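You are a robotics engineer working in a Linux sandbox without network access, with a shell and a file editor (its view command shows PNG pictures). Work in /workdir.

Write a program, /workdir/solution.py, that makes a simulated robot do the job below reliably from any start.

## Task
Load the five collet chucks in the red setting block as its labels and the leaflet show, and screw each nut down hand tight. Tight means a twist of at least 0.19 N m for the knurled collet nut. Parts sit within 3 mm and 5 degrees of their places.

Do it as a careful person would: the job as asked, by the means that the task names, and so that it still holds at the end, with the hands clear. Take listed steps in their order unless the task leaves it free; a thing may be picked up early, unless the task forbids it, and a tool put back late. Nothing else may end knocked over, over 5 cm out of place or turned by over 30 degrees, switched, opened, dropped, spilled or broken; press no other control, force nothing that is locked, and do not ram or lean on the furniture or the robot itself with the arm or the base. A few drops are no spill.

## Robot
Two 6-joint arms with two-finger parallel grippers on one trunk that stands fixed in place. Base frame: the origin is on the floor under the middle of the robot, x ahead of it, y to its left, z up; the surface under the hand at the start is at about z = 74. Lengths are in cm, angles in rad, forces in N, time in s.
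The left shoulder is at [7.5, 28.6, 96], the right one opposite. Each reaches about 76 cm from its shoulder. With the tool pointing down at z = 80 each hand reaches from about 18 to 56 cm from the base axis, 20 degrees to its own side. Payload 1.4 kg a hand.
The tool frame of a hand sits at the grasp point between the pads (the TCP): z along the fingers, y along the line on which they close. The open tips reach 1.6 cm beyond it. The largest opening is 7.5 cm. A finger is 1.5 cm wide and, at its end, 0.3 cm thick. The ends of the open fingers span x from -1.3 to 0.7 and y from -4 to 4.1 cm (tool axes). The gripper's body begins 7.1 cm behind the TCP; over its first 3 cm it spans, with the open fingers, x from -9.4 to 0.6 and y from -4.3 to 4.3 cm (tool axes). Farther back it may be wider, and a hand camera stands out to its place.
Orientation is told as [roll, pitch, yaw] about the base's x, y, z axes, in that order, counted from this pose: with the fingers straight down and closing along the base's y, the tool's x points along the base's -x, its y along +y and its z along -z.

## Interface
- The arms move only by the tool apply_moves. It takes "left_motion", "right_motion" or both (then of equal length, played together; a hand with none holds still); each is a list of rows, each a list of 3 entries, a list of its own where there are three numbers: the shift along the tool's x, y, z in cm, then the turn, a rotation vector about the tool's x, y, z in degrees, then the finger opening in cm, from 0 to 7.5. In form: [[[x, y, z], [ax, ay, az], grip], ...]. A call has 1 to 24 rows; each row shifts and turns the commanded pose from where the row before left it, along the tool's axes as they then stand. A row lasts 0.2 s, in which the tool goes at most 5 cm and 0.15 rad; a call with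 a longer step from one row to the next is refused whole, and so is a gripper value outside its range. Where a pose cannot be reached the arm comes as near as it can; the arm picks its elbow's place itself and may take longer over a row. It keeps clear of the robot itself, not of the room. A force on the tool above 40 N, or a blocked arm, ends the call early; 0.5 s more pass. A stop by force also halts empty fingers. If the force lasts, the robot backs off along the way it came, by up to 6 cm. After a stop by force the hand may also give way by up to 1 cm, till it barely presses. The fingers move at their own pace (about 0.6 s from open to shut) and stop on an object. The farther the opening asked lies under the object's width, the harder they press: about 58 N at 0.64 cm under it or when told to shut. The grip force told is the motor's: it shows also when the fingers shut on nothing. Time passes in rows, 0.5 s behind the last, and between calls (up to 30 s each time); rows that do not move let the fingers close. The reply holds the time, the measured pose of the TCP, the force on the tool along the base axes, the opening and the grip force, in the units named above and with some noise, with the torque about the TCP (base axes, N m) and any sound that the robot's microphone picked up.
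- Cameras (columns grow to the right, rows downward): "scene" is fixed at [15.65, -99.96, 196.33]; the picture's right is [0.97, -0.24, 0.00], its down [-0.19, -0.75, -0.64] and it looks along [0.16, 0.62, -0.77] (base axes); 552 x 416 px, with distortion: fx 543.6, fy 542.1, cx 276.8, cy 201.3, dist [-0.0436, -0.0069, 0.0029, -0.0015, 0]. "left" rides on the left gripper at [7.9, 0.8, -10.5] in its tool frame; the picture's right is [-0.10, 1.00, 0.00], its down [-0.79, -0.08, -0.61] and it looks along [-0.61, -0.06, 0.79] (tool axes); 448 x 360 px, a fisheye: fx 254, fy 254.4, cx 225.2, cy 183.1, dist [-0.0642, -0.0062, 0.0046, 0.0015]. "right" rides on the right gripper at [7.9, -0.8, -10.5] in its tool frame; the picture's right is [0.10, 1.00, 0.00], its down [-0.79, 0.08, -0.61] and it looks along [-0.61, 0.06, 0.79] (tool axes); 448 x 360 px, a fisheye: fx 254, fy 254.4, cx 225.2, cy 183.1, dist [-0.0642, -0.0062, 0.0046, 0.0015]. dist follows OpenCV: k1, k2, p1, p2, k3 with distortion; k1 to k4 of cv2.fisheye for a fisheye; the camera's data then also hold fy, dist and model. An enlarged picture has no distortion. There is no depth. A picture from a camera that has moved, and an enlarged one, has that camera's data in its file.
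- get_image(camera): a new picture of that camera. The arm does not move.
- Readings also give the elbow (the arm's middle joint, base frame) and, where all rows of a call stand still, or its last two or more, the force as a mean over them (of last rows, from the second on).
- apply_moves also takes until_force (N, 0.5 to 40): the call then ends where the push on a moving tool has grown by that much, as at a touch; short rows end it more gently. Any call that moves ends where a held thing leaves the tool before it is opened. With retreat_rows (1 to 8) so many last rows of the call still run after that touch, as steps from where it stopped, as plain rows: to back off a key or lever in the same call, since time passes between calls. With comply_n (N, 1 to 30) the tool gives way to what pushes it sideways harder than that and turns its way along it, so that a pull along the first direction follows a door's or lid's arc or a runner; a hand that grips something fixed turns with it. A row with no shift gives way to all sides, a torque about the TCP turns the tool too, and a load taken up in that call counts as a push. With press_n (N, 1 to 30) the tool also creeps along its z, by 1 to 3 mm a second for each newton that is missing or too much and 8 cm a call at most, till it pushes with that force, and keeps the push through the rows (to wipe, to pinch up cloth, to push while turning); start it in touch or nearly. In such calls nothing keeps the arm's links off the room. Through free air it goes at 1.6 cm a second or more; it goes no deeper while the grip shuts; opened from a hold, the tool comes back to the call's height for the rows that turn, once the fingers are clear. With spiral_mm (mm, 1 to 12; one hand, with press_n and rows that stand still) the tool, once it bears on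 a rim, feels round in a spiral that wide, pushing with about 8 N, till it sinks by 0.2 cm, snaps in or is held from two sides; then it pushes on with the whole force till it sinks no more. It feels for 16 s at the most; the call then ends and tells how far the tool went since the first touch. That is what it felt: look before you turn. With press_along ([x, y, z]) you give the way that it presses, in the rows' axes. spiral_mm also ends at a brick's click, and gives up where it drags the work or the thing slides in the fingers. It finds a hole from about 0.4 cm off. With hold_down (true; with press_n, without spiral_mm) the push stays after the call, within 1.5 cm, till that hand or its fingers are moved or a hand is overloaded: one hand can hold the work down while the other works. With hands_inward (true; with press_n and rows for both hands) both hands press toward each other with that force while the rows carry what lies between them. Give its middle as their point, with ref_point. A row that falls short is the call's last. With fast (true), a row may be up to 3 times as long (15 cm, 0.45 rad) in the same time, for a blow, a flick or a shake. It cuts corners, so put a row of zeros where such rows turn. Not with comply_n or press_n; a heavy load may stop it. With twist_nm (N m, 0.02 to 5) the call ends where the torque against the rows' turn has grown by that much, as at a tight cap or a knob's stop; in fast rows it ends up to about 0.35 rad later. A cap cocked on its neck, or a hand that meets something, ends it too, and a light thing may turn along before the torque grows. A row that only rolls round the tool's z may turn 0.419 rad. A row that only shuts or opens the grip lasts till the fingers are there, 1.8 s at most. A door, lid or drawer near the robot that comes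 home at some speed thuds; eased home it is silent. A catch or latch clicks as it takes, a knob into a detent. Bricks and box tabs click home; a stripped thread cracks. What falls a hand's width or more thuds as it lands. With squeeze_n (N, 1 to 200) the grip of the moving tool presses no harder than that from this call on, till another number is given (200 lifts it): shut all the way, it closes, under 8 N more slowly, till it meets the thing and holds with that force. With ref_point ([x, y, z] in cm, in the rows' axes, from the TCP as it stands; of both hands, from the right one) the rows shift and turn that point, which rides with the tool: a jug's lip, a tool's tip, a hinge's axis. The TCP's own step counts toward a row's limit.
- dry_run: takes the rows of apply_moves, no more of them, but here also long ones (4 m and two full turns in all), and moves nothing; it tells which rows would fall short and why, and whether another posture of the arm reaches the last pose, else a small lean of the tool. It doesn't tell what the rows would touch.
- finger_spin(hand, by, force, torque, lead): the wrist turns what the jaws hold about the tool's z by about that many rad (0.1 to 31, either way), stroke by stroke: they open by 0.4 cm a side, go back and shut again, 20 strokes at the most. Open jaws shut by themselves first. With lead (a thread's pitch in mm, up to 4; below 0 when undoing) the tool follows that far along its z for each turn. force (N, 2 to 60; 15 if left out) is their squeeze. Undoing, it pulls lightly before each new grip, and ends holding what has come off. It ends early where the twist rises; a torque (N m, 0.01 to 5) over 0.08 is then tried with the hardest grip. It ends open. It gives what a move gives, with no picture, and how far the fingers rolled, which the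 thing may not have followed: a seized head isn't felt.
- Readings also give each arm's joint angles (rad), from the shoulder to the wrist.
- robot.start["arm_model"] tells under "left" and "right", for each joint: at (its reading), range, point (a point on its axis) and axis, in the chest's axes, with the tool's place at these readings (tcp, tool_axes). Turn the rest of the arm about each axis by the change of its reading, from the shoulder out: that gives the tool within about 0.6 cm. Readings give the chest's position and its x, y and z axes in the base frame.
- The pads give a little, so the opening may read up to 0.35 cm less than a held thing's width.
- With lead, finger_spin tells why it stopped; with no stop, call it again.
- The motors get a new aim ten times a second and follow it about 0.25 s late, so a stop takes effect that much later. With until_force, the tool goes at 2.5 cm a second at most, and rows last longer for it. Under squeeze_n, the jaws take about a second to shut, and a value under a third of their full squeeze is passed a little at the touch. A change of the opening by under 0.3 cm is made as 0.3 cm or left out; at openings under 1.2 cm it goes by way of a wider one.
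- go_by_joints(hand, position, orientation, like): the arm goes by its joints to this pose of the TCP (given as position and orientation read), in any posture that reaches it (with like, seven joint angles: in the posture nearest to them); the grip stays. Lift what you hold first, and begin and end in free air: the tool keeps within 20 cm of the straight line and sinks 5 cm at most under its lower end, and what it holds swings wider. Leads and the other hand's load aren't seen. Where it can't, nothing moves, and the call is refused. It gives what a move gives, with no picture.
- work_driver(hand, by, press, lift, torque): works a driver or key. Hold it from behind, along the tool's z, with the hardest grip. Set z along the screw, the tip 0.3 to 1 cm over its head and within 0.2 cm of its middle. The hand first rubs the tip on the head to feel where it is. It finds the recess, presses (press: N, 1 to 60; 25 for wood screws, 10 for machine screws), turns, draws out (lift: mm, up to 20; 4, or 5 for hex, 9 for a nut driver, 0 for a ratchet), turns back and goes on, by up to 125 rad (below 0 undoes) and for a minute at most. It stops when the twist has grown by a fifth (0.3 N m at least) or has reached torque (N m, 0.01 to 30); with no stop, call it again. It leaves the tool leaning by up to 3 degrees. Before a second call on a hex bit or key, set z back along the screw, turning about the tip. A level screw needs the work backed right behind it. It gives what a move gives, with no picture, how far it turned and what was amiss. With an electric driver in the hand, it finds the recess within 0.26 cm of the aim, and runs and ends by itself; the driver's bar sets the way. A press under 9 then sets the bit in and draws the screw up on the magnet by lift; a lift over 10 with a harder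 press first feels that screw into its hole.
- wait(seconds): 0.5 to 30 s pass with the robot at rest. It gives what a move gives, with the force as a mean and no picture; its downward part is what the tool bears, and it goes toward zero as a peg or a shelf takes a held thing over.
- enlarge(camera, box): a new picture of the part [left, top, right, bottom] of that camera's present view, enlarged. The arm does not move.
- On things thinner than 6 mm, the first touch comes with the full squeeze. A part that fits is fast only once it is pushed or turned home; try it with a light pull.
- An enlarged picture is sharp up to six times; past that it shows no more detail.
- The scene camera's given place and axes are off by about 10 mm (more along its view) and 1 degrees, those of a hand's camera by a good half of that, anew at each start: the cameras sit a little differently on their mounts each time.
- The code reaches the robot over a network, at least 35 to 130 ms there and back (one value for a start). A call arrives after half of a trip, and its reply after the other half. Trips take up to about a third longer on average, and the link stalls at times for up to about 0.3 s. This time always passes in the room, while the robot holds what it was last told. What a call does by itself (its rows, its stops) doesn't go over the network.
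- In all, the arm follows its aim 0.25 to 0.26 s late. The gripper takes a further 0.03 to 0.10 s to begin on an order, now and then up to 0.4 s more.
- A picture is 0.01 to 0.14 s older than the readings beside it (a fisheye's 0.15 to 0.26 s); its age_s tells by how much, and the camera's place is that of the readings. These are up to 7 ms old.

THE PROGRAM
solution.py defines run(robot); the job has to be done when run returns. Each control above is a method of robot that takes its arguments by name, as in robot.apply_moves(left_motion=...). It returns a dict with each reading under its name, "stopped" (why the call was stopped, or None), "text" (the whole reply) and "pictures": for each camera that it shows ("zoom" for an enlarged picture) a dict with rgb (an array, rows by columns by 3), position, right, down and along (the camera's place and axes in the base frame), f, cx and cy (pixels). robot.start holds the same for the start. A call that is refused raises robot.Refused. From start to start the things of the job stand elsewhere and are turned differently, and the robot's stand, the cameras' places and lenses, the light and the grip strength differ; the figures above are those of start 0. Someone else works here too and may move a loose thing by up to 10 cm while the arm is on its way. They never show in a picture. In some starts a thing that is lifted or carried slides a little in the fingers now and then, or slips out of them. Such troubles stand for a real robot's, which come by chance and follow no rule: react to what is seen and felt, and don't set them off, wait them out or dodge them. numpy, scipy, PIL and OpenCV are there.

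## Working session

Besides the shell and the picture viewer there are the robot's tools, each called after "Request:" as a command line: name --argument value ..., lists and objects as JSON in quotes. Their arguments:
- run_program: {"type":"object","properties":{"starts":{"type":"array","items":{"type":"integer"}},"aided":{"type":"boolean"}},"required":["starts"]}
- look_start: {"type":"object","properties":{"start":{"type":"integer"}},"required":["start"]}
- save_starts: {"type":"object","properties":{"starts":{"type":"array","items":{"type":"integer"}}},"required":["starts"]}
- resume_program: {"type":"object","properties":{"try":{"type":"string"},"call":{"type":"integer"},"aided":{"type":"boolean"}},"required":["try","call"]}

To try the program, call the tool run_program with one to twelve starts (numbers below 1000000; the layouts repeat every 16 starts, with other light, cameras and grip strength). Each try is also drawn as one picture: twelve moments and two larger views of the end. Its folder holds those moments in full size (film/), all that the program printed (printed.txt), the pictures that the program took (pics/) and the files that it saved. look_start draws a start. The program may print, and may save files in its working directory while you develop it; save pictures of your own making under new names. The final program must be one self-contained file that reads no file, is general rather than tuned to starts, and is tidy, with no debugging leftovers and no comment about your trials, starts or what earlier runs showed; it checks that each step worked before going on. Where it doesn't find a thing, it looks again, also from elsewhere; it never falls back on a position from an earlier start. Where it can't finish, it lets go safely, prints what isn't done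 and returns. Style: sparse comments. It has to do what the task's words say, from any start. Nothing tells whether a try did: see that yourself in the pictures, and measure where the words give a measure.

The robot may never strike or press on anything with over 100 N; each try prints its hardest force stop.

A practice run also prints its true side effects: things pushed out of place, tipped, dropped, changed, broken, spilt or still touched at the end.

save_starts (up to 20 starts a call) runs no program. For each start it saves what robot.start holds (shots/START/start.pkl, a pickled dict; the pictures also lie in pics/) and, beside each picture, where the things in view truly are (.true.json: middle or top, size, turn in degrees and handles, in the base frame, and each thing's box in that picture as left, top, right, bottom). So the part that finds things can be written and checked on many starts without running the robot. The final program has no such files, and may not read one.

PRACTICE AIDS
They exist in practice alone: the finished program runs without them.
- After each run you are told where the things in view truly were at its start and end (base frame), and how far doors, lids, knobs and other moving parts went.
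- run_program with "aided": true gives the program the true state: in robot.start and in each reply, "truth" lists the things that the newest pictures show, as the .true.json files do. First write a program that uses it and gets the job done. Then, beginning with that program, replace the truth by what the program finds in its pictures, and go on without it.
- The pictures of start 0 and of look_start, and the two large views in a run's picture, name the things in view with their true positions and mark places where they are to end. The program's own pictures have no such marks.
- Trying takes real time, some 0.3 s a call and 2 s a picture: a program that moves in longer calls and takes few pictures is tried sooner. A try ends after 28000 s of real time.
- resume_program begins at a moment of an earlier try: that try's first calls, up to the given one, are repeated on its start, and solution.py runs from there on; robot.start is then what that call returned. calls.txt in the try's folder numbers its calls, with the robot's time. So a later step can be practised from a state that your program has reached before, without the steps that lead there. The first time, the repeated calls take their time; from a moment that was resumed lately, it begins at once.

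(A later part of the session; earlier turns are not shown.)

Request:
run_program --starts '[99,101,107,110,111,108,102,103,109,104,100,106]'

```text
start 99: the program ran to its end; ended at 2588 s after 1507 calls; force stops 0; side effects: tc rack was pushed out of place; picture: runs/025_start99/film.png
truly, at the start (base frame, cm): collet chuck middle [26.7, 31.7, 76.0], turned -135.0 degrees; red collet middle [38.2, -12.6, 75.8], turned -85.0 degrees; gold twist drill middle [49.3, -35.2, 79.0], turned -83.0 degrees; collet chuck middle [52.7, 25.1, 76.2], turned -159.0 degrees; yellow collet middle [51.0, -60.1, 75.8], turned -54.0 degrees; silver slot drill middle [50.8, -47.1, 78.0], turned -83.0 degrees; collet chuck middle [45.0, 8.5, 76.2], turned 1.0 degrees; green collet middle [33.0, -45.8, 75.8], turned 70.0 degrees; grey reamer middle [50.3, -43.1, 79.6], turned -83.0 degrees; collet chuck middle [49.8, 42.7, 76.0], turned 80.0 degrees; blue collet middle [43.5, -10.2, 75.8], turned 174.0 degrees; black spot drill middle [48.8, -31.2, 78.4], turned -83.0 degrees; collet chuck middle [39.0, -2.8, 76.2], turned 90.0 degrees; white collet middle [28.1, -38.9, 75.8], turned -102.0 degrees; purple end mill middle [49.8, -39.2, 78.5], turned -83.0 degrees; knurled collet nut middle [38.1, 1.6, 75.1], turned 79.0 degrees
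truly, at the end (base frame, cm): collet chuck middle [51.0, 1.4, 81.0], turned 88.0 degrees; red collet middle [51.0, 7.8, 86.8], turned -93.0 degrees; gold twist drill middle [51.0, 7.8, 89.6], turned -33.0 degrees; collet chuck middle [51.0, -11.4, 81.0], turned -91.0 degrees; yellow collet middle [51.0, 1.4, 86.8], turned -50.0 degrees; silver slot drill middle [51.0, 1.4, 88.6], turned -80.0 degrees; collet chuck middle [51.0, -5.0, 81.0], turned -91.0 degrees; green collet middle [51.0, -5.0, 86.8], turned 119.0 degrees; grey reamer middle [51.0, -5.0, 90.2], turned -9.0 degrees; collet chuck middle [51.0, 7.8, 81.0], turned -91.0 degrees; blue collet middle [51.0, -11.4, 86.8], turned 159.0 degrees; black spot drill middle [51.0, -11.4, 89.0], turned -175.0 degrees; collet chuck middle [51.0, -17.8, 81.0], turned 89.0 degrees; white collet middle [51.0, -17.8, 86.8], turned -23.0 degrees; purple end mill middle [51.0, -17.8, 89.1], turned -44.0 degrees; knurled collet nut middle [51.0, -17.8, 87.6], turned -66.0 degrees
All five chucks are loaded and tight.

start 101: the program ran to its end; ended at 2667 s after 1588 calls; force stops 0; side effects: none; picture: runs/025_start101/film.png
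truly, at the start (base frame, cm): collet chuck middle [53.8, 40.3, 75.9], turned -64.0 degrees; red collet middle [64.3, -0.5, 75.8], turned 102.0 degrees; gold twist drill middle [64.3, -25.1, 79.0], turned -103.0 degrees; collet chuck middle [38.2, 5.3, 76.2], turned 57.0 degrees; yellow collet middle [34.6, -31.6, 75.8], turned -101.0 degrees; silver slot drill middle [61.6, -36.8, 78.0], turned -103.0 degrees; collet chuck middle [63.3, 32.6, 76.2], turned 154.0 degrees; green collet middle [37.1, -14.1, 75.8], turned 124.0 degrees; grey reamer middle [62.5, -32.9, 79.6], turned -103.0 degrees; collet chuck middle [50.0, 8.3, 76.2], turned -10.0 degrees; blue collet middle [41.6, -22.2, 75.0], turned -90.0 degrees; black spot drill middle [65.2, -21.2, 78.4], turned -103.0 degrees; collet chuck middle [36.5, 16.6, 75.9], turned -75.0 degrees; white collet middle [46.8, 2.0, 75.8], turned -75.0 degrees; purple end mill middle [63.4, -29.0, 78.5], turned -103.0 degrees; knurled collet nut middle [43.6, -5.8, 75.1], turned -163.0 degrees
truly, at the end (base frame, cm): collet chuck middle [56.0, 12.8, 81.0], turned -91.0 degrees; red collet middle [56.1, 12.8, 86.8], turned 97.0 degrees; gold twist drill middle [56.1, 12.8, 89.6], turned -113.0 degrees; collet chuck middle [56.0, -6.4, 81.0], turned -91.0 degrees; yellow collet middle [55.9, 6.4, 86.8], turned 27.0 degrees; silver slot drill middle [56.0, 6.4, 88.6], turned -65.0 degrees; collet chuck middle [56.0, 0.0, 81.0], turned 89.0 degrees; green collet middle [56.0, 0.0, 86.8], turned 138.0 degrees; grey reamer middle [56.0, 0.0, 90.2], turned -99.0 degrees; collet chuck middle [56.0, -12.8, 81.0], turned 89.0 degrees; blue collet middle [56.0, -6.4, 86.8], turned 29.0 degrees; black spot drill middle [56.0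, -6.4, 89.0], turned -121.0 degrees; collet chuck middle [56.0, 6.4, 81.0], turned -91.0 degrees; white collet middle [55.9, -12.8, 86.8], turned 34.0 degrees; purple end mill middle [56.0, -12.8, 89.1], turned -116.0 degrees; knurled collet nut middle [56.0, 12.8, 87.6], turned 113.0 degrees
All five chucks are loaded and tight.

start 107: the program ran to its end; ended at 2349 s after 1301 calls; force stops 0; side effects: none; picture: runs/025_start107/film.png
truly, at the start (base frame, cm): collet chuck middle [34.5, 40.5, 75.9], turned 124.0 degrees; red collet middle [16.3, -53.4, 75.8], turned 113.0 degrees; gold twist drill middle [37.2, -41.3, 79.0], turned -85.0 degrees; collet chuck middle [42.9, 24.4, 76.2], turned -78.0 degrees; yellow collet middle [45.5, -39.5, 75.8], turned -18.0 degrees; silver slot drill middle [38.3, -53.2, 78.0], turned -85.0 degrees; collet chuck middle [41.9, 11.9, 76.2], turned 147.0 degrees; green collet middle [24.3, -20.9, 75.8], turned -153.0 degrees; grey reamer middle [37.9, -49.2, 79.6], turned -85.0 degrees; collet chuck middle [25.3, 4.1, 75.9], turned 77.0 degrees; blue collet middle [47.9, -25.4, 74.9], turned -92.0 degrees; black spot drill middle [36.8, -37.3, 78.4], turned -85.0 degrees; collet chuck middle [34.8, 12.4, 76.2], turned -163.0 degrees; white collet middle [39.2, -32.5, 74.9], turned 178.0 degrees; purple end mill middle [37.6, -45.2, 78.5], turned -85.0 degrees; knurled collet nut middle [33.0, -9.1, 75.1], turned -64.0 degrees
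truly, at the end (base frame, cm): collet chuck middle [41.0, -3.6, 81.0], turned -91.0 degrees; red collet middle [41.1, 2.7, 86.8], turned 90.0 degrees; gold twist drill middle [41.0, 2.8, 89.6], turned -60.0 degrees; collet chuck middle [41.0, 2.8, 81.0], turned -91.0 degrees; yellow collet middle [41.0, -3.6, 86.8], turned -151.0 degrees; silver slot drill middle [40.9, -3.6, 88.6], turned -122.0 degrees; collet chuck middle [41.0, -16.4, 81.0], turned 89.0 degrees; green collet middle [41.0, -10.0, 86.8], turned -151.0 degrees; grey reamer middle [40.9, -10.0, 90.2], turned 179.0 degrees; collet chuck middle [41.0, -10.0, 81.0], turned -91.0 degrees; blue collet middle [41.0, -16.4, 86.8], turned -172.0 degrees; black spot drill middle [41.0, -16.4, 89.0], turned -82.0 degrees; collet chuck middle [41.0, -22.8, 81.0], turned -92.0 degrees; white collet middle [41.0, -22.8, 86.8], turned -61.0 degrees; purple end mill middle [41.0, -22.8, 89.1], turned -52.0 degrees; knurled collet nut middle [41.0, 2.8, 87.6], turned -167.0 degrees
All five chucks are loaded and tight.

start 110: the program ran to its end; ended at 2612 s after 1620 calls; force stops 0; side effects: none; picture: runs/025_start110/film.png
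truly, at the start (base frame, cm): collet chuck middle [37.6, 37.0, 81.0], turned -90.0 degrees; red collet middle [39.4, -30.3, 75.8], turned 52.0 degrees; gold twist drill middle [53.2, -29.2, 79.0], turned -88.0 degrees; collet chuck middle [45.5, 47.5, 75.9], turned -107.0 degrees; yellow collet middle [39.3, -5.5, 75.8], turned -7.0 degrees; silver slot drill middle [53.7, -41.2, 78.0], turned -88.0 degrees; collet chuck middle [35.5, 6.9, 76.2], turned -128.0 degrees; green collet middle [46.8, -4.4, 75.8], turned 106.0 degrees; grey reamer middle [53.6, -37.2, 79.6], turned -88.0 degrees; collet chuck middle [33.2, 15.2, 76.2], turned -94.0 degrees; blue collet middle [58.7, -23.1, 75.8], turned -20.0 degrees; black spot drill middle [53.1, -25.2, 78.4], turned -88.0 degrees; collet chuck middle [49.2, 14.8, 76.2], turned -37.0 degrees; white collet middle [47.4, -14.1, 75.8], turned 71.0 degrees; purple end mill middle [53.4, -33.2, 78.5], turned -88.0 degrees; knurled collet nut middle [42.0, -12.3, 75.1], turned 146.0 degrees
truly, at the end (base frame, cm): collet chuck middle [56.0, 12.8, 81.0], turned -91.0 degrees; red collet middle [55.9, 12.8, 86.8], turned 56.0 degrees; gold twist drill middle [56.0, 12.8, 89.6], turned -64.0 degrees; collet chuck middle [56.0, -6.4, 81.0], turned 89.0 degrees; yellow collet middle [56.1, 6.5, 86.8], turned -91.0 degrees; silver slot drill middle [56.1, 6.4, 88.6], turned -1.0 degrees; collet chuck middle [56.0, 0.0, 81.0], turned -91.0 degrees; green collet middle [56.0, 0.0, 86.8], turned 118.0 degrees; grey reamer middle [56.0, 0.0, 90.2], turned -91.0 degrees; collet chuck middle [56.0, 6.4, 81.0], turned 89.0 degrees; blue collet middle [56.0, -6.4, 86.8], turned -21.0 degrees; black spot drill middle [56.0, -6.4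, 89.0], turned -20.0 degrees; collet chuck middle [56.0, -12.8, 81.0], turned 89.0 degrees; white collet middle [56.0, -12.8, 86.8], turned 27.0 degrees; purple end mill middle [56.0, -12.8, 89.1], turned -38.0 degrees; knurled collet nut middle [56.0, 12.8, 87.6], turned 147.0 degrees
All five chucks are loaded and tight.

start 111: the program ran to its end; ended at 2218 s after 1322 calls; force stops 0; side effects: none; picture: runs/025_start111/film.png
truly, at the start (base frame, cm): collet chuck middle [57.5, 26.9, 75.9], turned 176.0 degrees; red collet middle [35.6, -30.3, 75.8], turned 48.0 degrees; gold twist drill middle [55.4, -29.8, 79.0], turned -93.0 degrees; collet chuck middle [34.3, 45.0, 76.0], turned 153.0 degrees; yellow collet middle [30.8, -16.5, 75.8], turned 138.0 degrees; silver slot drill middle [54.9, -41.8, 78.0], turned -93.0 degrees; collet chuck middle [37.7, -0.5, 76.2], turned 151.0 degrees; green collet middle [50.4, -12.0, 75.8], turned 147.0 degrees; grey reamer middle [55.1, -37.8, 79.6], turned -93.0 degrees; collet chuck middle [40.5, 14.6, 76.2], turned 58.0 degrees; blue collet middle [44.5, -43.3, 75.8], turned -15.0 degrees; black spot drill middle [55.6, -25.8, 78.4], turned -93.0 degrees; collet chuck middle [49.3, 11.3, 76.2], turned -17.0 degrees; white collet middle [44.6, -47.6, 75.8], turned 165.0 degrees; purple end mill middle [55.2, -33.8, 78.5], turned -93.0 degrees; knurled collet nut middle [36.9, -15.3, 75.1], turned -84.0 degrees
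truly, at the end (base frame, cm): collet chuck middle [56.0, 12.8, 81.0], turned 89.0 degrees; red collet middle [56.0, 12.8, 86.8], turned 49.0 degrees; gold twist drill middle [56.0, 12.9, 89.6], turned -68.0 degrees; collet chuck middle [56.0, 6.5, 81.0], turned -90.0 degrees; yellow collet middle [56.0, 6.4, 86.8], turned -123.0 degrees; silver slot drill middle [56.0, 6.4, 88.6], turned -153.0 degrees; collet chuck middle [56.0, -6.4, 81.0], turned -91.0 degrees; green collet middle [56.0, 0.0, 86.8], turned 150.0 degrees; grey reamer middle [56.0, 0.0, 90.2], turned -82.0 degrees; collet chuck middle [56.0, 0.0, 81.0], turned 89.0 degrees; blue collet middle [55.9, -6.4, 86.8], turned -88.0 degrees; black spot drill middle [55.9, -6.3, 89.0], turned -57.0 degrees; collet chuck middle [56.0, -12.8, 81.0], turned 89.0 degrees; white collet middle [56.0, -12.8, 86.8], turned 179.0 degrees; purple end mill middle [56.0, -12.7, 89.1], turned -34.0 degrees; knurled collet nut middle [56.0, 6.5, 87.6], turned -98.0 degrees
All five chucks are loaded and tight.

start 108: the program ran to its end; ended at 2425 s after 1537 calls; force stops 1, the hardest at 40 N; side effects: none; picture: runs/025_start108/film.png
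truly, at the start (base frame, cm): collet chuck middle [59.9, 32.9, 75.9], turned 101.0 degrees; red collet middle [58.2, -21.0, 75.8], turned 40.0 degrees; gold twist drill middle [51.8, -24.0, 79.0], turned -92.0 degrees; collet chuck middle [36.5, 54.7, 76.2], turned -111.0 degrees; yellow collet middle [44.5, 0.1, 75.8], turned -22.0 degrees; silver slot drill middle [51.5, -36.0, 78.0], turned -92.0 degrees; collet chuck middle [32.9, 4.1, 76.2], turned 14.0 degrees; green collet middle [41.5, -4.7, 75.8], turned -28.0 degrees; grey reamer middle [51.6, -32.0, 79.6], turned -92.0 degrees; collet chuck middle [41.2, 9.8, 76.2], turned -4.0 degrees; blue collet middle [65.2, -18.9, 75.8], turned 149.0 degrees; black spot drill middle [51.9, -20.0, 78.4], turned -92.0 degrees; collet chuck middle [48.3, 17.2, 75.9], turned -17.0 degrees; white collet middle [34.5, -29.8, 75.8], turned -69.0 degrees; purple end mill middle [51.7, -28.0, 78.5], turned -92.0 degrees; knurled collet nut middle [35.6, -23.8, 75.1], turned -162.0 degrees
truly, at the end (base frame, cm): collet chuck middle [56.0, -1.4, 81.0], turned 88.0 degrees; red collet middle [56.0, 17.8, 86.8], turned 73.0 degrees; gold twist drill middle [56.0, 17.8, 89.6], turned -77.0 degrees; collet chuck middle [56.0, 5.0, 81.0], turned 89.0 degrees; yellow collet middle [56.0, 11.4, 86.8], turned -123.0 degrees; silver slot drill middle [56.0, 11.4, 88.6], turned -33.0 degrees; collet chuck middle [56.0, 11.4, 81.0], turned 90.0 degrees; green collet middle [56.1, 5.0, 86.8], turned 58.0 degrees; grey reamer middle [56.0, 5.0, 90.2], turned -92.0 degrees; collet chuck middle [56.0, -7.8, 81.0], turned 88.0 degrees; blue collet middle [56.1, -1.4, 86.8], turned 178.0 degrees; black spot drill middle [56.1, -1.4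, 89.0], turned -62.0 degrees; collet chuck middle [56.0, 17.8, 81.0], turned 89.0 degrees; white collet middle [56.0, -7.8, 86.8], turned -4.0 degrees; purple end mill middle [56.0, -7.8, 89.1], turned -4.0 degrees; knurled collet nut middle [56.0, 5.0, 87.6], turned -117.0 degrees
All five chucks are loaded and tight.

start 102: the program ran to its end; ended at 2672 s after 1604 calls; force stops 0; side effects: none; picture: runs/025_start102/film.png
truly, at the start (base frame, cm): collet chuck middle [31.2, 50.4, 75.9], turned -178.0 degrees; red collet middle [51.0, -6.4, 75.8], turned -78.0 degrees; gold twist drill middle [54.6, -32.3, 79.0], turned -89.0 degrees; collet chuck middle [52.6, 15.5, 76.2], turned 162.0 degrees; yellow collet middle [41.5, -53.8, 75.8], turned 36.0 degrees; silver slot drill middle [54.7, -44.3, 78.0], turned -89.0 degrees; collet chuck middle [33.8, -13.9, 76.2], turned -76.0 degrees; green collet middle [61.5, -29.8, 75.8], turned -174.0 degrees; grey reamer middle [54.7, -40.3, 79.6], turned -89.0 degrees; collet chuck middle [39.2, 8.1, 76.0], turned -15.0 degrees; blue collet middle [48.4, -34.1, 74.9], turned -92.0 degrees; black spot drill middle [54.5, -28.3, 78.4], turned -89.0 degrees; collet chuck middle [56.9, 30.2, 76.2], turned -128.0 degrees; white collet middle [44.9, -4.4, 75.8], turned 2.0 degrees; purple end mill middle [54.6, -36.3, 78.5], turned -89.0 degrees; knurled collet nut middle [37.4, -32.5, 75.1], turned 3.0 degrees
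truly, at the end (base frame, cm): collet chuck middle [56.0, -11.4, 81.0], turned -91.0 degrees; gold twist drill middle [56.0, 7.8, 89.6], turned -141.0 degrees; collet chuck middle [56.0, -17.8, 81.0], turned -91.0 degrees; yellow collet middle [56.0, 1.4, 86.8], turned 31.0 degrees; silver slot drill middle [56.0, 1.4, 88.6], turned -119.0 degrees; collet chuck middle [56.0, -5.0, 81.0], turned -91.0 degrees; green collet middle [56.0, -5.0, 86.8], turned -176.0 degrees; grey reamer middle [56.0, -5.0, 90.2], turned -41.0 degrees; collet chuck middle [56.0, 1.4, 81.0], turned -92.0 degrees; blue collet middle [55.9, -11.4, 86.8], turned -61.0 degrees; black spot drill middle [56.0, -11.4, 89.0], turned -31.0 degrees; collet chuck middle [56.0, 7.8, 81.0], turned -91.0 degrees; white collet middle [55.9, -17.8, 86.8], turned 34.0 degrees; purple end mill middle [55.9, -17.8, 89.1], turned -51.0 degrees; knurled collet nut middle [56.0, -17.8, 87.6], turned 2.0 degrees; knurled collet nut middle [56.0, -11.4, 87.6], turned 136.0 degrees
All five chucks are loaded and tight.

start 103: the program ran to its end; ended at 2438 s after 1484 calls; force stops 0; side effects: none; picture: runs/025_start103/film.png
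truly, at the start (base frame, cm): collet chuck middle [42.6, 39.0, 75.9], turned 90.0 degrees; red collet middle [73.0, -28.5, 75.8], turned 175.0 degrees; gold twist drill middle [53.9, -35.0, 79.0], turned -92.0 degrees; collet chuck middle [45.5, 12.4, 75.9], turned -86.0 degrees; yellow collet middle [34.2, -31.6, 75.8], turned -9.0 degrees; silver slot drill middle [53.6, -47.0, 78.0], turned -92.0 degrees; collet chuck middle [42.8, 1.6, 76.2], turned 63.0 degrees; green collet middle [42.2, -9.4, 75.8], turned 133.0 degrees; grey reamer middle [53.7, -43.0, 79.6], turned -92.0 degrees; collet chuck middle [61.1, 20.1, 76.2], turned 27.0 degrees; blue collet middle [48.2, -55.3, 75.8], turned 2.0 degrees; black spot drill middle [54.0, -31.0, 78.4], turned -92.0 degrees; collet chuck middle [37.8, 10.1, 75.9], turned -122.0 degrees; white collet middle [46.9, -45.6, 76.6], turned 115.0 degrees; purple end mill middle [53.8, -39.0, 78.5], turned -92.0 degrees; knurled collet nut middle [43.4, -19.0, 75.1], turned 136.0 degrees
truly, at the end (base frame, cm): collet chuck middle [56.0, 1.4, 81.0], turned 90.0 degrees; gold twist drill middle [56.0, 7.8, 89.6], turned -103.0 degrees; collet chuck middle [56.0, -11.4, 81.0], turned 90.0 degrees; yellow collet middle [56.1, 1.4, 86.8], turned 0.0 degrees; silver slot drill middle [56.1, 1.4, 88.6], turned -120.0 degrees; collet chuck middle [56.0, -17.8, 81.0], turned -91.0 degrees; green collet middle [56.0, -5.0, 86.8], turned 119.0 degrees; grey reamer middle [56.0, -5.0, 90.2], turned -91.0 degrees; collet chuck middle [56.0, 7.8, 81.0], turned 88.0 degrees; blue collet middle [56.0, -11.4, 86.8], turned 59.0 degrees; black spot drill middle [56.0, -11.4, 89.0], turned -35.0 degrees; collet chuck middle [56.0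, -5.0, 81.0], turned 89.0 degrees; white collet middle [56.1, -17.8, 86.8], turned 7.0 degrees; purple end mill middle [56.1, -17.8, 89.1], turned -31.0 degrees; knurled collet nut middle [56.0, -11.4, 87.6], turned 40.0 degrees; knurled collet nut middle [56.0, 1.4, 87.6], turned -31.0 degrees
All five chucks are loaded and tight.

start 109: the program ran to its end; ended at 2060 s after 1275 calls; force stops 0; side effects: none; picture: runs/025_start109/film.png
truly, at the start (base frame, cm): collet chuck middle [49.4, 27.6, 76.2], turned -105.0 degrees; red collet middle [61.7, -26.8, 75.8], turned -175.0 degrees; gold twist drill middle [49.2, -30.7, 79.0], turned -86.0 degrees; collet chuck middle [32.6, -2.7, 75.9], turned 76.0 degrees; yellow collet middle [59.5, -19.4, 75.8], turned 34.0 degrees; silver slot drill middle [50.1, -42.7, 78.0], turned -86.0 degrees; collet chuck middle [33.6, 11.4, 76.2], turned -3.0 degrees; green collet middle [39.5, 5.1, 75.8], turned -19.0 degrees; grey reamer middle [49.8, -38.7, 79.6], turned -86.0 degrees; collet chuck middle [45.0, 4.2, 76.2], turned -176.0 degrees; blue collet middle [39.2, -45.9, 75.8], turned -148.0 degrees; black spot drill middle [48.9, -26.7, 78.4], turned -86.0 degrees; collet chuck middle [51.6, 36.1, 75.9], turned -173.0 degrees; white collet middle [56.3, -26.0, 75.8], turned 103.0 degrees; purple end mill middle [49.5, -34.7, 78.5], turned -86.0 degrees; knurled collet nut middle [56.9, -13.9, 75.1], turned 148.0 degrees
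truly, at the end (base frame, cm): collet chuck middle [51.0, -12.8, 81.0], turned -91.0 degrees; red collet middle [51.0, 12.9, 86.8], turned 174.0 degrees; gold twist drill middle [51.0, 12.8, 89.6], turned -96.0 degrees; collet chuck middle [51.0, -6.4, 81.0], turned 89.0 degrees; silver slot drill middle [50.9, 6.4, 88.6], turned -121.0 degrees; collet chuck middle [51.0, 12.8, 81.0], turned 89.0 degrees; green collet middle [51.0, 0.0, 86.8], turned -27.0 degrees; grey reamer middle [51.0, 0.0, 90.2], turned -27.0 degrees; collet chuck middle [51.0, 6.4, 81.0], turned 89.0 degrees; blue collet middle [51.0, -6.4, 86.8], turned 121.0 degrees; black spot drill middle [51.0, -6.4, 89.0], turned -59.0 degrees; collet chuck middle [51.0, 0.0, 81.0], turned -91.0 degrees; white collet middle [51.0, -12.7, 86.8], turned 119.0 degrees; purple end mill middle [51.0, -12.7, 89.1], turned 171.0 degrees; knurled collet nut middle [51.0, 6.4, 87.6], turned -76.0 degrees; knurled collet nut middle [51.0, 0.0, 87.6], turned -74.0 degrees
All five chucks are loaded and tight.

start 104: the program ran to its end; ended at 1341 s after 804 calls; force stops 0; side effects: none; picture: runs/025_start104/film.png
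truly, at the start (base frame, cm): collet chuck middle [31.2, 41.1, 75.9], turned 15.0 degrees; red collet middle [50.1, -4.7, 74.9], turned 58.0 degrees; gold twist drill middle [56.8, -21.7, 79.0], turned -66.0 degrees; collet chuck middle [38.1, 20.7, 76.3], turned -58.0 degrees; yellow collet middle [42.8, 2.3, 75.8], turned 56.0 degrees; silver slot drill middle [61.7, -32.7, 78.0], turned -66.0 degrees; collet chuck middle [59.4, 31.5, 76.2], turned 94.0 degrees; green collet middle [45.9, -3.9, 75.8], turned -157.0 degrees; grey reamer middle [60.1, -29.0, 79.6], turned -66.0 degrees; collet chuck middle [62.0, 51.2, 75.9], turned 6.0 degrees; blue collet middle [45.1, -39.6, 75.8], turned -101.0 degrees; black spot drill middle [55.1, -18.1, 78.4], turned -66.0 degrees; collet chuck middle [54.9, 40.6, 75.9], turned -43.0 degrees; white collet middle [47.1, 1.1, 75.8], turned -168.0 degrees; purple end mill middle [58.4, -25.4, 78.5], turned -66.0 degrees; knurled collet nut middle [43.4, 24.0, 75.1], turned 79.0 degrees
truly, at the end (base frame, cm): collet chuck middle [56.0, 16.4, 81.0], turned -90.0 degrees; red collet middle [50.1, -4.7, 74.9], turned 58.0 degrees; gold twist drill middle [56.8, -21.7, 79.0], turned -66.0 degrees; collet chuck middle [56.0, -2.8, 81.0], turned -91.0 degrees; yellow collet middle [42.8, 2.3, 75.8], turned 56.0 degrees; silver slot drill middle [61.7, -32.7, 78.0], turned -66.0 degrees; collet chuck middle [59.4, 31.5, 76.2], turned 94.0 degrees; green collet middle [45.9, -3.9, 75.8], turned -157.0 degrees; grey reamer middle [60.1, -29.0, 79.6], turned -66.0 degrees; collet chuck middle [56.0, 10.0, 81.0], turned 90.0 degrees; blue collet middle [45.1, -39.6, 75.8], turned -101.0 degrees; black spot drill middle [55.1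, -18.1, 78.4], turned -66.0 degrees; collet chuck middle [56.0, 22.8, 81.0], turned 90.0 degrees; white collet middle [47.1, 1.1, 75.8], turned -168.0 degrees; purple end mill middle [58.4, -25.4, 78.5], turned -66.0 degrees; knurled collet nut middle [43.7, 24.2, 75.1], turned 78.0 degrees
Stopped: a chuck is not to be found
Not done: chuck for 10 mm, collet for 6 mm, collet for 8 mm, collet for 9 mm, collet for 10 mm, collet for 12 mm, cutter for 6 mm, cutter for 8 mm, cutter for 9 mm, cutter for 10 mm, cutter for 12 mm, nut for 6 mm, nut for 8 mm, nut for 9 mm, nut for 10 mm, nut for 12 mm

start 100: the program ran to its end; ended at 2478 s after 1519 calls; force stops 1, the hardest at 40 N; side effects: none; picture: runs/025_start100/film.png
truly, at the start (base frame, cm): collet chuck middle [50.5, 54.7, 76.0], turned 12.0 degrees; red collet middle [33.5, -15.0, 75.8], turned -39.0 degrees; gold twist drill middle [52.6, -30.2, 79.0], turned -86.0 degrees; collet chuck middle [55.6, 50.2, 76.3], turned 97.0 degrees; yellow collet middle [41.7, -0.6, 75.8], turned -102.0 degrees; silver slot drill middle [53.4, -42.2, 78.0], turned -86.0 degrees; collet chuck middle [50.2, 23.5, 76.2], turned 17.0 degrees; green collet middle [47.2, -0.5, 75.8], turned -164.0 degrees; grey reamer middle [53.2, -38.2, 79.6], turned -86.0 degrees; collet chuck middle [64.3, 30.3, 76.2], turned 33.0 degrees; blue collet middle [35.0, -20.7, 75.8], turned -1.0 degrees; black spot drill middle [52.3, -26.2, 78.4], turned -86.0 degrees; collet chuck middle [46.3, 10.4, 75.9], turned -55.0 degrees; white collet middle [58.4, -52.2, 75.8], turned -146.0 degrees; purple end mill middle [52.9, -34.2, 78.5], turned -86.0 degrees; knurled collet nut middle [42.4, -10.6, 75.1],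 turned 83.0 degrees
truly, at the end (base frame, cm): collet chuck middle [56.0, 6.5, 81.0], turned 90.0 degrees; red collet middle [56.0, 12.8, 86.8], turned 31.0 degrees; gold twist drill middle [56.0, 12.8, 89.6], turned -78.0 degrees; collet chuck middle [56.0, -12.8, 81.0], turned 89.0 degrees; yellow collet middle [56.0, 6.5, 86.8], turned 179.0 degrees; silver slot drill middle [56.0, 6.4, 88.6], turned -122.0 degrees; collet chuck middle [56.0, 0.0, 81.0], turned 89.0 degrees; green collet middle [56.0, 0.0, 86.8], turned -143.0 degrees; grey reamer middle [56.0, 0.0, 90.2], turned -83.0 degrees; collet chuck middle [56.0, 12.8, 81.0], turned 88.0 degrees; blue collet middle [55.9, -6.4, 86.8], turned -1.0 degrees; black spot drill middle [55.9, -6.4, 89.0], turned -91.0 degrees; collet chuck middle [56.0, -6.4, 81.0], turned -91.0 degrees; white collet middle [56.0, -12.7, 86.8], turned -121.0 degrees; purple end mill middle [56.0, -12.7, 89.1], turned -12.0 degrees; knurled collet nut middle [56.0, -12.8, 87.6], turned 68.0 degrees
All five chucks are loaded and tight.

start 106: the program ran to its end; ended at 2351 s after 1359 calls; force stops 1, the hardest at 40 N; side effects: none; picture: runs/025_start106/film.png
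truly, at the start (base frame, cm): collet chuck middle [47.2, 21.2, 76.0], turned -36.0 degrees; red collet middle [33.2, -40.8, 75.8], turned -111.0 degrees; gold twist drill middle [47.4, -31.0, 79.0], turned -94.0 degrees; collet chuck middle [42.2, 11.4, 76.0], turned -49.0 degrees; yellow collet middle [49.1, -52.2, 75.8], turned 10.0 degrees; silver slot drill middle [46.7, -43.0, 78.0], turned -94.0 degrees; collet chuck middle [39.6, 0.1, 76.2], turned 105.0 degrees; green collet middle [57.3, 6.5, 75.8], turned -45.0 degrees; grey reamer middle [46.9, -39.0, 79.6], turned -94.0 degrees; collet chuck middle [30.7, 8.8, 76.2], turned -118.0 degrees; blue collet middle [59.1, -40.8, 75.8], turned 148.0 degrees; black spot drill middle [47.7, -27.0, 78.4], turned -94.0 degrees; collet chuck middle [54.7, 40.9, 76.2], turned 20.0 degrees; white collet middle [27.5, -18.3, 75.8], turned 174.0 degrees; purple end mill middle [47.2, -35.0, 78.5], turned -94.0 degrees; knurled collet nut middle [36.4, -12.5, 75.1], turned 161.0 degrees
truly, at the end (base frame, cm): collet chuck middle [51.0, 0.0, 81.0], turned -90.0 degrees; red collet middle [51.0, 12.8, 86.8], turned -118.0 degrees; gold twist drill middle [51.0, 12.8, 89.6], turned -88.0 degrees; collet chuck middle [51.0, 12.8, 81.0], turned -91.0 degrees; yellow collet middle [51.0, 6.4, 86.8], turned 44.0 degrees; silver slot drill middle [51.0, 6.4, 88.6], turned -17.0 degrees; collet chuck middle [51.0, -12.8, 81.0], turned 89.0 degrees; green collet middle [51.0, 0.0, 86.8], turned -30.0 degrees; grey reamer middle [51.0, 0.0, 90.2], turned 33.0 degrees; collet chuck middle [51.0, 6.4, 81.0], turned 89.0 degrees; blue collet middle [51.0, -6.4, 86.8], turned 51.0 degrees; black spot drill middle [50.9,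 -6.4, 89.0], turned -141.0 degrees; collet chuck middle [51.0, -6.4, 81.0], turned 89.0 degrees; white collet middle [50.9, -12.8, 86.8], turned -91.0 degrees; purple end mill middle [50.9, -12.8, 89.1], turned 167.0 degrees; knurled collet nut middle [51.0, 6.4, 87.6], turned 123.0 degrees
All five chucks are loaded and tight.
```

```bash
cd /workdir; grep -E "TROUBLE|SOUND|ASIDE|Traceback|force" runs/025_*/log.txt | cut -c1-230 | sed 's/runs.025_start//; s/.log.txt//'
```

```text
100:[53 t94 r221 c32] TROUBLE stopped in row 10 (right hand): the held thing left the tool; the commanded pose is now the measured one
100:[105 t183 r368 c36] TROUBLE stopped in row 24 (left hand): the arm was blocked; the commanded pose is now the measured one
100:[177 t288 r523 c39] TROUBLE stopped in row 24 (right hand): the arm was blocked; the commanded pose is now the measured one
100:[209 t345 r615 c40] TROUBLE stopped in row 24 (right hand): the arm was blocked; the commanded pose is now the measured one
100:  call 244 apply_moves {'twist_nm': 0.35} -> stopped in row 7 (right hand): the force on the tool passed its limit at 40 N (the readings are from after the stop); the commanded pose is now the measured on
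100:[244 t402 r704 c41] twist 2.58 -108.00 -9.16 -0.89 [ 0.9 -0.8  1.8] [ 0.06 -0.14 -0.04] stopped in row 7 (right hand): the force on the tool passed its limit at 40 N (the readings are from after the stop)
100:[244 t402 r704 c41] TROUBLE stopped in row 7 (right hand): the force on the tool passed its limit at 40 N (the readings are from after the stop); the commanded pose is now the measured one
100:[328 t524 r874 c46] TROUBLE the chuck is not where it was
101:[58 t108 r293 c33] TROUBLE the chuck is not where it was
101:[132 t245 r482 c37] TROUBLE stopped in row 24 (right hand): the arm was blocked; the commanded pose is now the measured one
101:[193 t373 r682 c39] TROUBLE stopped in row 24 (right hand): the arm was blocked; the commanded pose is now the measured one
102:[102 t169 r350 c34] TROUBLE stopped in row 24 (right hand): the arm was blocked; the commanded pose is now the measured one
102:[171 t284 r521 c39] TROUBLE stopped in row 24 (right hand): the arm was blocked; the commanded pose is now the measured one
102:[415 t718 r1143 c49] TROUBLE stopped in row 24 (left hand): the arm was blocked; the commanded pose is now the measured one
102:[450 t782 r1235 c50] TROUBLE stopped in row 24 (left hand): the arm was blocked; the commanded pose is now the measured one
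104:[124 t222 r429 c40] TROUBLE stopped in row 24 (right hand): the arm was blocked; the commanded pose is now the measured one
104:[149 t261 r491 c42] TROUBLE the chuck is not where it was
104:[511 t861 r1284 c87] TROUBLE stopped in row 24 (left hand): the arm was blocked; the commanded pose is now the measured one
104:[630 t1058 r1550 c99] TROUBLE a chuck is not to be found
104:[725 t1214 r1751 c108] TROUBLE a chuck is not to be found
104:[800 t1332 r1890 c115] TROUBLE a chuck is not to be found
106:  call 429 apply_moves {'twist_nm': 0.35} -> stopped in row 8 (right hand): the force on the tool passed its limit at 40 N (the readings are from after the stop); the commanded pose is now the measured on
106:[429 t740 r1182 c51] twist 2.62 144.00 68.45 -0.92 [ 0.6 -0.2  1.2] [0.15 0.06 0.  ] stopped in row 8 (right hand): the force on the tool passed its limit at 40 N (the readings are from after the stop); t
106:[429 t740 r1182 c51] TROUBLE stopped in row 8 (right hand): the force on the tool passed its limit at 40 N (the readings are from after the stop); the commanded pose is now the measured one
106:[1224 t2085 r3142 c88] TROUBLE the nut is not where it was
107:[235 t388 r706 c42] TROUBLE stopped in row 10 (left hand): the held thing left the tool; the commanded pose is now the measured one
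107:[459 t743 r1184 c56] TROUBLE stopped in row 7 (right hand): the held thing left the tool; the commanded pose is now the measured one
107:[802 t1306 r2003 c74] TROUBLE stopped in row 10 (right hand): the held thing left the tool; the commanded pose is now the measured one
107:[927 t1567 r2342 c79] TROUBLE stopped in row 5 (right hand): the held thing left the tool; the commanded pose is now the measured one
107:[947 t1603 r2375 c81] TROUBLE stopped in row 5 (right hand): the held thing left the tool; the commanded pose is now the measured one
107:[1185 t2098 r3071 c92] TROUBLE the nut is not where it was
108:  call 153 apply_moves {'twist_nm': 0.35} -> stopped in row 18 (left hand): the force on the tool passed its limit at 40 N (the readings are from after the stop); the commanded pose is now the measured on
108:[153 t254 r491 c37] twist 2.58 -120.00 -34.16 -0.99 [ 3.9 -0.1  1.8] [-0.16 -0.08  0.01] stopped in row 18 (left hand): the force on the tool passed its limit at 40 N (the readings are from after the stop
108:[153 t254 r491 c37] TROUBLE stopped in row 18 (left hand): the force on the tool passed its limit at 40 N (the readings are from after the stop); the commanded pose is now the measured one
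108:[312 t493 r848 c46] TROUBLE stopped in row 17 (left hand): the held thing left the tool; the commanded pose is now the measured one
108:[356 t562 r926 c48] TROUBLE stopped in row 7 (left hand): the held thing left the tool; the commanded pose is now the measured one
108:[522 t780 r1250 c61] TROUBLE stopped in row 13 (right hand): the held thing left the tool; the commanded pose is now the measured one
109:[185 t289 r515 c38] TROUBLE stopped in row 9 (left hand): the arm was blocked; the commanded pose is now the measured one
109:[187 t292 r519 c39] ASIDE chuck@[47.9  7.8 88.4] 6 [50.29 12.64 74.75] 0.75
110:[48 t87 r232 c32] TROUBLE stopped in row 6 (left hand): the held thing left the tool; the commanded pose is now the measured one
111:[165 t270 r538 c38] TROUBLE stopped in row 24 (right hand): the arm was blocked; the commanded pose is now the measured one
111:[271 t439 r796 c44] TROUBLE the chuck is not where it was
99:[145 t257 r507 c40] TROUBLE stopped in row 9 (left hand): the held thing left the tool; the commanded pose is now the measured one
99:[316 t542 r910 c61] TROUBLE the chuck is not where it was
99:[336 t572 r948 c65] TROUBLE stopped in row 1 (right hand): the held thing left the tool; the commanded pose is now the measured one
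```

```bash
cd /workdir; grep -h "ENG" runs/025_*/log.txt | cut -d']' -f2- | sort -s -k2,2 | awk '{print $2,$3,$4,$5,$6,$7,$8,$9,$10,$11,$12}' | column -t
```

```text
bash: column: command not found
```

```bash
cd /workdir; grep -H "ENG" runs/025_*/log.txt | sed 's/runs.025_start//; s/.log.txt:[^]]*]//' | sort -s -k3,3 | cut -d' ' -f1,3-
```

```text
100 B 1 right 0.67 -120.00 -119.45 False 0.05 0 0.05 49.94
100 B 1 left 0.68 -132.00 -131.50 False 0.02 0 0.02 49.53
101 B 1 right 0.70 -120.00 -81.23 True 0.10 3 0.05 59.52
101 B 1 left 0.62 -120.00 -0.17 True -0.08 0 -0.08 38.85
101 B -1 right 0.66 -132.00 -71.34 True 0.92 0 0.92 38.95
102 B 1 right 0.71 -132.00 -101.59 True 1.00 0 1.00 49.21
102 B -1 right 0.79 -132.00 -49.00 True 0.04 3 -0.00 40.36
102 B 1 left 0.80 -108.00 -107.02 False 0.02 0 0.02 50.11
102 B -1 left 0.74 -108.00 -72.21 True 0.85 0 0.85 48.67
103 B 1 right 0.63 -132.00 -130.20 False 0.78 0 0.78 38.97
104 B -1 left 0.68 -132.00 -131.92 False 0.04 0 0.04 50.58
106 B 1 left 0.71 -144.00 -135.04 True 0.90 0 0.90 19.00
106 B -1 right 0.65 -144.00 -31.50 True -0.00 3 -0.00 30.09
107 B -1 right 0.65 -166.16 -165.29 False 0.09 0 0.09 9.60
108 B -1 right 0.86 -120.00 -21.70 True 0.04 3 0.08 39.97
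109 B 1 right 0.84 -132.00 -23.47 True 0.91 0 0.91 29.29
110 B -1 left 0.67 -132.00 -131.37 False 0.02 0 0.02 40.44
110 B -1 left 0.66 -96.00 -95.21 False -0.03 0 -0.03 50.40
110 B 1 right 0.74 -120.00 -119.08 False 0.07 0 0.07 39.21
111 B 1 left 0.63 -120.00 -119.09 False 0.09 0 0.09 50.09
111 B -1 right 0.76 -120.00 -119.42 False 0.78 0 0.78 48.71
99 B -1 left 0.61 -132.00 -124.23 True 0.18 1 0.99 39.72
99 B -1 right 0.81 -156.00 -46.83 True -0.02 3 0.03 20.65
100 D 1 left 0.66 -132.00 -130.90 False 0.26 0 0.26 49.99
101 D -1 right 0.69 120.00 119.71 False -0.02 0 -0.02 39.50
101 D 1 left 0.64 120.00 10.47 True 0.82 0 0.82 39.07
102 D 1 right 0.77 132.00 130.40 False 0.11 0 0.11 40.01
102 D -1 left 0.70 -120.00 -84.58 True 1.07 0 1.07 38.54
103 D 1 right 0.72 -132.00 -49.21 True 0.08 3 0.03 38.24
106 D -1 left 0.63 -120.00 -119.40 False 0.00 0 0.00 40.25
106 D 1 right 0.64 144.00 142.73 False 0.05 0 0.05 30.10
107 D -1 left 0.67 -166.16 -91.43 True 0.11 1 0.90 10.81
108 D 1 left 0.70 -120.00 -118.17 False 0.04 0 0.04 29.56
108 D -1 right 0.73 120.00 1.64 True 0.05 0 0.05 41.12
109 D -1 left 0.60 -156.00 -24.07 True 0.20 1 0.89 20.02
110 D 1 left 0.70 -132.00 -130.26 False -0.03 0 -0.03 39.96
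110 D 1 left 0.65 -96.00 -95.75 False 0.04 0 0.04 49.77
110 D 1 right 0.78 -120.00 -101.84 True 0.74 0 0.74 39.78
111 D 1 left 0.59 -120.00 -0.84 True 0.15 0 0.15 49.48
111 D 1 right 0.70 -132.00 -102.24 True 1.19 0 1.19 38.83
99 D -1 right 0.67 -144.00 -143.11 False 0.14 0 0.14 29.87
99 D 1 right 0.80 156.00 154.46 False -0.05 0 -0.05 19.55
100 E -1 left 0.65 -120.00 -52.65 True 0.92 0 0.92 51.98
100 E 1 right 0.68 -120.00 -119.92 False 0.12 0 0.12 49.08
100 E -1 left 0.72 -132.00 -96.44 True 1.14 0 1.14 48.90
101 E -1 right 0.88 -120.00 -34.86 True 0.10 3 0.08 50.29
101 E 1 left 0.69 -132.00 -131.35 False 0.12 0 0.12 29.78
102 E 1 right 0.71 -120.00 -103.71 True 1.04 0 1.04 48.36
102 E 1 right 0.77 132.00 130.77 False 0.03 0 0.03 39.09
102 E 1 left 0.74 -108.00 -107.95 False 0.02 0 0.02 48.87
103 E -1 right 0.68 132.00 131.52 False 0.13 0 0.13 40.70
104 E 1 right 0.71 -132.00 -87.64 True 1.07 0 1.07 58.50
106 E -1 left 0.82 -120.00 -119.84 False 0.05 0 0.05 41.24
106 E 1 right 0.79 144.00 142.87 False 0.05 0 0.05 29.30
107 E -1 right 0.66 -166.16 -148.19 True 0.83 0 0.83 1.70
108 E 1 left 0.78 -120.00 -118.80 False -0.00 0 -0.00 28.48
108 E 1 right 0.79 -120.00 -11.81 True 0.96 0 0.96 38.82
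109 E -1 left 0.66 -132.00 -131.72 False 0.07 0 0.07 51.14
109 E -1 left 0.61 -132.00 -24.06 True 0.89 0 0.89 21.17
110 E 1 left 0.66 -132.00 -130.41 False 0.08 0 0.08 39.02
110 E 1 left 0.54 -96.00 -10.72 True 1.02 0 1.02 47.27
111 E 1 left 0.68 120.00 11.36 True 0.31 1 0.98 47.28
99 E -1 left 0.66 -132.00 -52.63 True 1.12 0 1.12 50.95
99 E 1 right 0.81 156.00 154.31 False 0.03 0 0.03 19.59
101 F 1 left 0.65 -120.00 -118.70 False 0.12 0 0.12 39.82
101 F -1 left 0.71 -132.00 -34.87 True 1.04 0 1.04 29.27
102 F 1 right 0.86 -132.00 -131.42 False 0.03 0 0.03 40.11
102 F -1 right 0.75 132.00 96.40 True 1.09 0 1.09 38.34
103 F 1 right 0.74 132.00 130.64 False 1.24 0 1.24 38.62
106 F 1 left 0.68 -144.00 -143.17 False 0.25 0 0.25 19.20
106 F -1 left 0.83 -120.00 -25.09 True 0.95 0 0.95 39.28
108 F 1 left 0.59 -132.00 -10.37 True 0.35 1 1.10 49.11
109 F 1 left 0.69 -132.00 -24.08 True 1.04 0 1.04 48.93
110 F 1 left 0.66 -132.00 -131.17 False 0.04 0 0.04 40.66
110 F 1 left 0.72 -132.00 -34.67 True 1.10 0 1.10 40.00
110 F -1 right 0.62 -120.00 -119.57 False 0.14 0 0.14 40.39
99 F 1 right 0.71 -132.00 -114.16 True 0.92 0 0.92 28.60
99 F -1 right 0.79 156.00 46.87 True 0.90 0 0.90 19.03
```

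```bash
cd /workdir; for s in 100 101 102 104 106 108 111; do echo == $s; grep -E "ENG|TROUBLE|locate.*chuck|_locate" runs/025_start$s/log.txt | head -42 | cut -c1-110 | grep -E "ENG|TROUBLE" | cut -d']' -f2- | cut -c1-90; done; grep -c "was blocked" runs/024_*/log.txt; grep -c "was blocked" runs/023_*/log.txt
```

```text
== 100
 TROUBLE stopped in row 10 (right hand): the held thing left the tool; the commanded pose 
 TROUBLE stopped in row 24 (left hand): the arm was blocked; the commanded pose is now the
 ENG E -1 left 0.65 -120.00 -52.65 True 0.92 0 0.92 51.98
 TROUBLE stopped in row 24 (right hand): the arm was blocked; the commanded pose is now th
 ENG B 1 right 0.67 -120.00 -119.45 False 0.05 0 0.05 49.94
 TROUBLE stopped in row 24 (right hand): the arm was blocked; the commanded pose is now th
 ENG E 1 right 0.68 -120.00 -119.92 False 0.12 0 0.12 49.08
 TROUBLE stopped in row 7 (right hand): the force on the tool passed its limit at 40 N (th
 TROUBLE the chuck is not where it was
 ENG B 1 left 0.68 -132.00 -131.50 False 0.02 0 0.02 49.53
 ENG D 1 left 0.66 -132.00 -130.90 False 0.26 0 0.26 49.99
 ENG E -1 left 0.72 -132.00 -96.44 True 1.14 0 1.14 48.90
== 101
 TROUBLE the chuck is not where it was
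 ENG E -1 right 0.88 -120.00 -34.86 True 0.10 3 0.08 50.29
 TROUBLE stopped in row 24 (right hand): the arm was blocked; the commanded pose is now th
 ENG B 1 right 0.70 -120.00 -81.23 True 0.10 3 0.05 59.52
 ENG D -1 right 0.69 120.00 119.71 False -0.02 0 -0.02 39.50
 TROUBLE stopped in row 24 (right hand): the arm was blocked; the commanded pose is now th
 ENG F 1 left 0.65 -120.00 -118.70 False 0.12 0 0.12 39.82
 ENG B 1 left 0.62 -120.00 -0.17 True -0.08 0 -0.08 38.85
 ENG D 1 left 0.64 120.00 10.47 True 0.82 0 0.82 39.07
 ENG E 1 left 0.69 -132.00 -131.35 False 0.12 0 0.12 29.78
 ENG F -1 left 0.71 -132.00 -34.87 True 1.04 0 1.04 29.27
 ENG B -1 right 0.66 -132.00 -71.34 True 0.92 0 0.92 38.95
== 102
 TROUBLE stopped in row 24 (right hand): the arm was blocked; the commanded pose is now th
 ENG B 1 right 0.71 -132.00 -101.59 True 1.00 0 1.00 49.21
 TROUBLE stopped in row 24 (right hand): the arm was blocked; the commanded pose is now th
 ENG E 1 right 0.71 -120.00 -103.71 True 1.04 0 1.04 48.36
 ENG F 1 right 0.86 -132.00 -131.42 False 0.03 0 0.03 40.11
 ENG B -1 right 0.79 -132.00 -49.00 True 0.04 3 -0.00 40.36
 ENG D 1 right 0.77 132.00 130.40 False 0.11 0 0.11 40.01
 ENG E 1 right 0.77 132.00 130.77 False 0.03 0 0.03 39.09
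 ENG F -1 right 0.75 132.00 96.40 True 1.09 0 1.09 38.34
 ENG B 1 left 0.80 -108.00 -107.02 False 0.02 0 0.02 50.11
 TROUBLE stopped in row 24 (left hand): the arm was blocked; the commanded pose is now the
 ENG E 1 left 0.74 -108.00 -107.95 False 0.02 0 0.02 48.87
 TROUBLE stopped in row 24 (left hand): the arm was blocked; the commanded pose is now the
 ENG B -1 left 0.74 -108.00 -72.21 True 0.85 0 0.85 48.67
 ENG D -1 left 0.70 -120.00 -84.58 True 1.07 0 1.07 38.54
== 104
 TROUBLE stopped in row 24 (right hand): the arm was blocked; the commanded pose is now th
 ENG E 1 right 0.71 -132.00 -87.64 True 1.07 0 1.07 58.50
 TROUBLE the chuck is not where it was
 TROUBLE stopped in row 24 (left hand): the arm was blocked; the commanded pose is now the
 ENG B -1 left 0.68 -132.00 -131.92 False 0.04 0 0.04 50.58
 TROUBLE a chuck is not to be found
 TROUBLE a chuck is not to be found
 TROUBLE a chuck is not to be found
== 106
 ENG F 1 left 0.68 -144.00 -143.17 False 0.25 0 0.25 19.20
 ENG B 1 left 0.71 -144.00 -135.04 True 0.90 0 0.90 19.00
 ENG D -1 left 0.63 -120.00 -119.40 False 0.00 0 0.00 40.25
 ENG E -1 left 0.82 -120.00 -119.84 False 0.05 0 0.05 41.24
 ENG F -1 left 0.83 -120.00 -25.09 True 0.95 0 0.95 39.28
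 ENG B -1 right 0.65 -144.00 -31.50 True -0.00 3 -0.00 30.09
 ENG D 1 right 0.64 144.00 142.73 False 0.05 0 0.05 30.10
 ENG E 1 right 0.79 144.00 142.87 False 0.05 0 0.05 29.30
 TROUBLE stopped in row 8 (right hand): the force on the tool passed its limit at 40 N (th
 TROUBLE the nut is not where it was
== 108
 ENG D 1 left 0.70 -120.00 -118.17 False 0.04 0 0.04 29.56
 ENG E 1 left 0.78 -120.00 -118.80 False -0.00 0 -0.00 28.48
 TROUBLE stopped in row 18 (left hand): the force on the tool passed its limit at 40 N (th
 ENG B -1 right 0.86 -120.00 -21.70 True 0.04 3 0.08 39.97
 ENG D -1 right 0.73 120.00 1.64 True 0.05 0 0.05 41.12
 ENG E 1 right 0.79 -120.00 -11.81 True 0.96 0 0.96 38.82
 ENG F 1 left 0.59 -132.00 -10.37 True 0.35 1 1.10 49.11
 TROUBLE stopped in row 17 (left hand): the held thing left the tool; the commanded pose i
 TROUBLE stopped in row 7 (left hand): the held thing left the tool; the commanded pose is
 TROUBLE stopped in row 13 (right hand): the held thing left the tool; the commanded pose 
== 111
 ENG B 1 left 0.63 -120.00 -119.09 False 0.09 0 0.09 50.09
 ENG D 1 left 0.59 -120.00 -0.84 True 0.15 0 0.15 49.48
 ENG E 1 left 0.68 120.00 11.36 True 0.31 1 0.98 47.28
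 TROUBLE stopped in row 24 (right hand): the arm was blocked; the commanded pose is now th
 ENG B -1 right 0.76 -120.00 -119.42 False 0.78 0 0.78 48.71
 ENG D 1 right 0.70 -132.00 -102.24 True 1.19 0 1.19 38.83
 TROUBLE the chuck is not where it was
runs/024_start32/log.txt:0
runs/024_start33/log.txt:0
runs/024_start50/log.txt:2
runs/024_start52/log.txt:0
runs/024_start54/log.txt:0
runs/024_start55/log.txt:0
runs/024_start58/log.txt:0
runs/024_start60/log.txt:0
runs/024_start61/log.txt:0
runs/024_start79/log.txt:0
runs/024_start88/log.txt:0
runs/024_start89/log.txt:0
runs/023_start68/log.txt:0
runs/023_start72/log.txt:0
runs/023_start76/log.txt:0
runs/023_start77/log.txt:0
runs/023_start78/log.txt:0
runs/023_start79/log.txt:0
runs/023_start80/log.txt:0
runs/023_start81/log.txt:2
runs/023_start82/log.txt:0
runs/023_start83/log.txt:0
runs/023_start87/log.txt:0
runs/023_start90/log.txt:0
```

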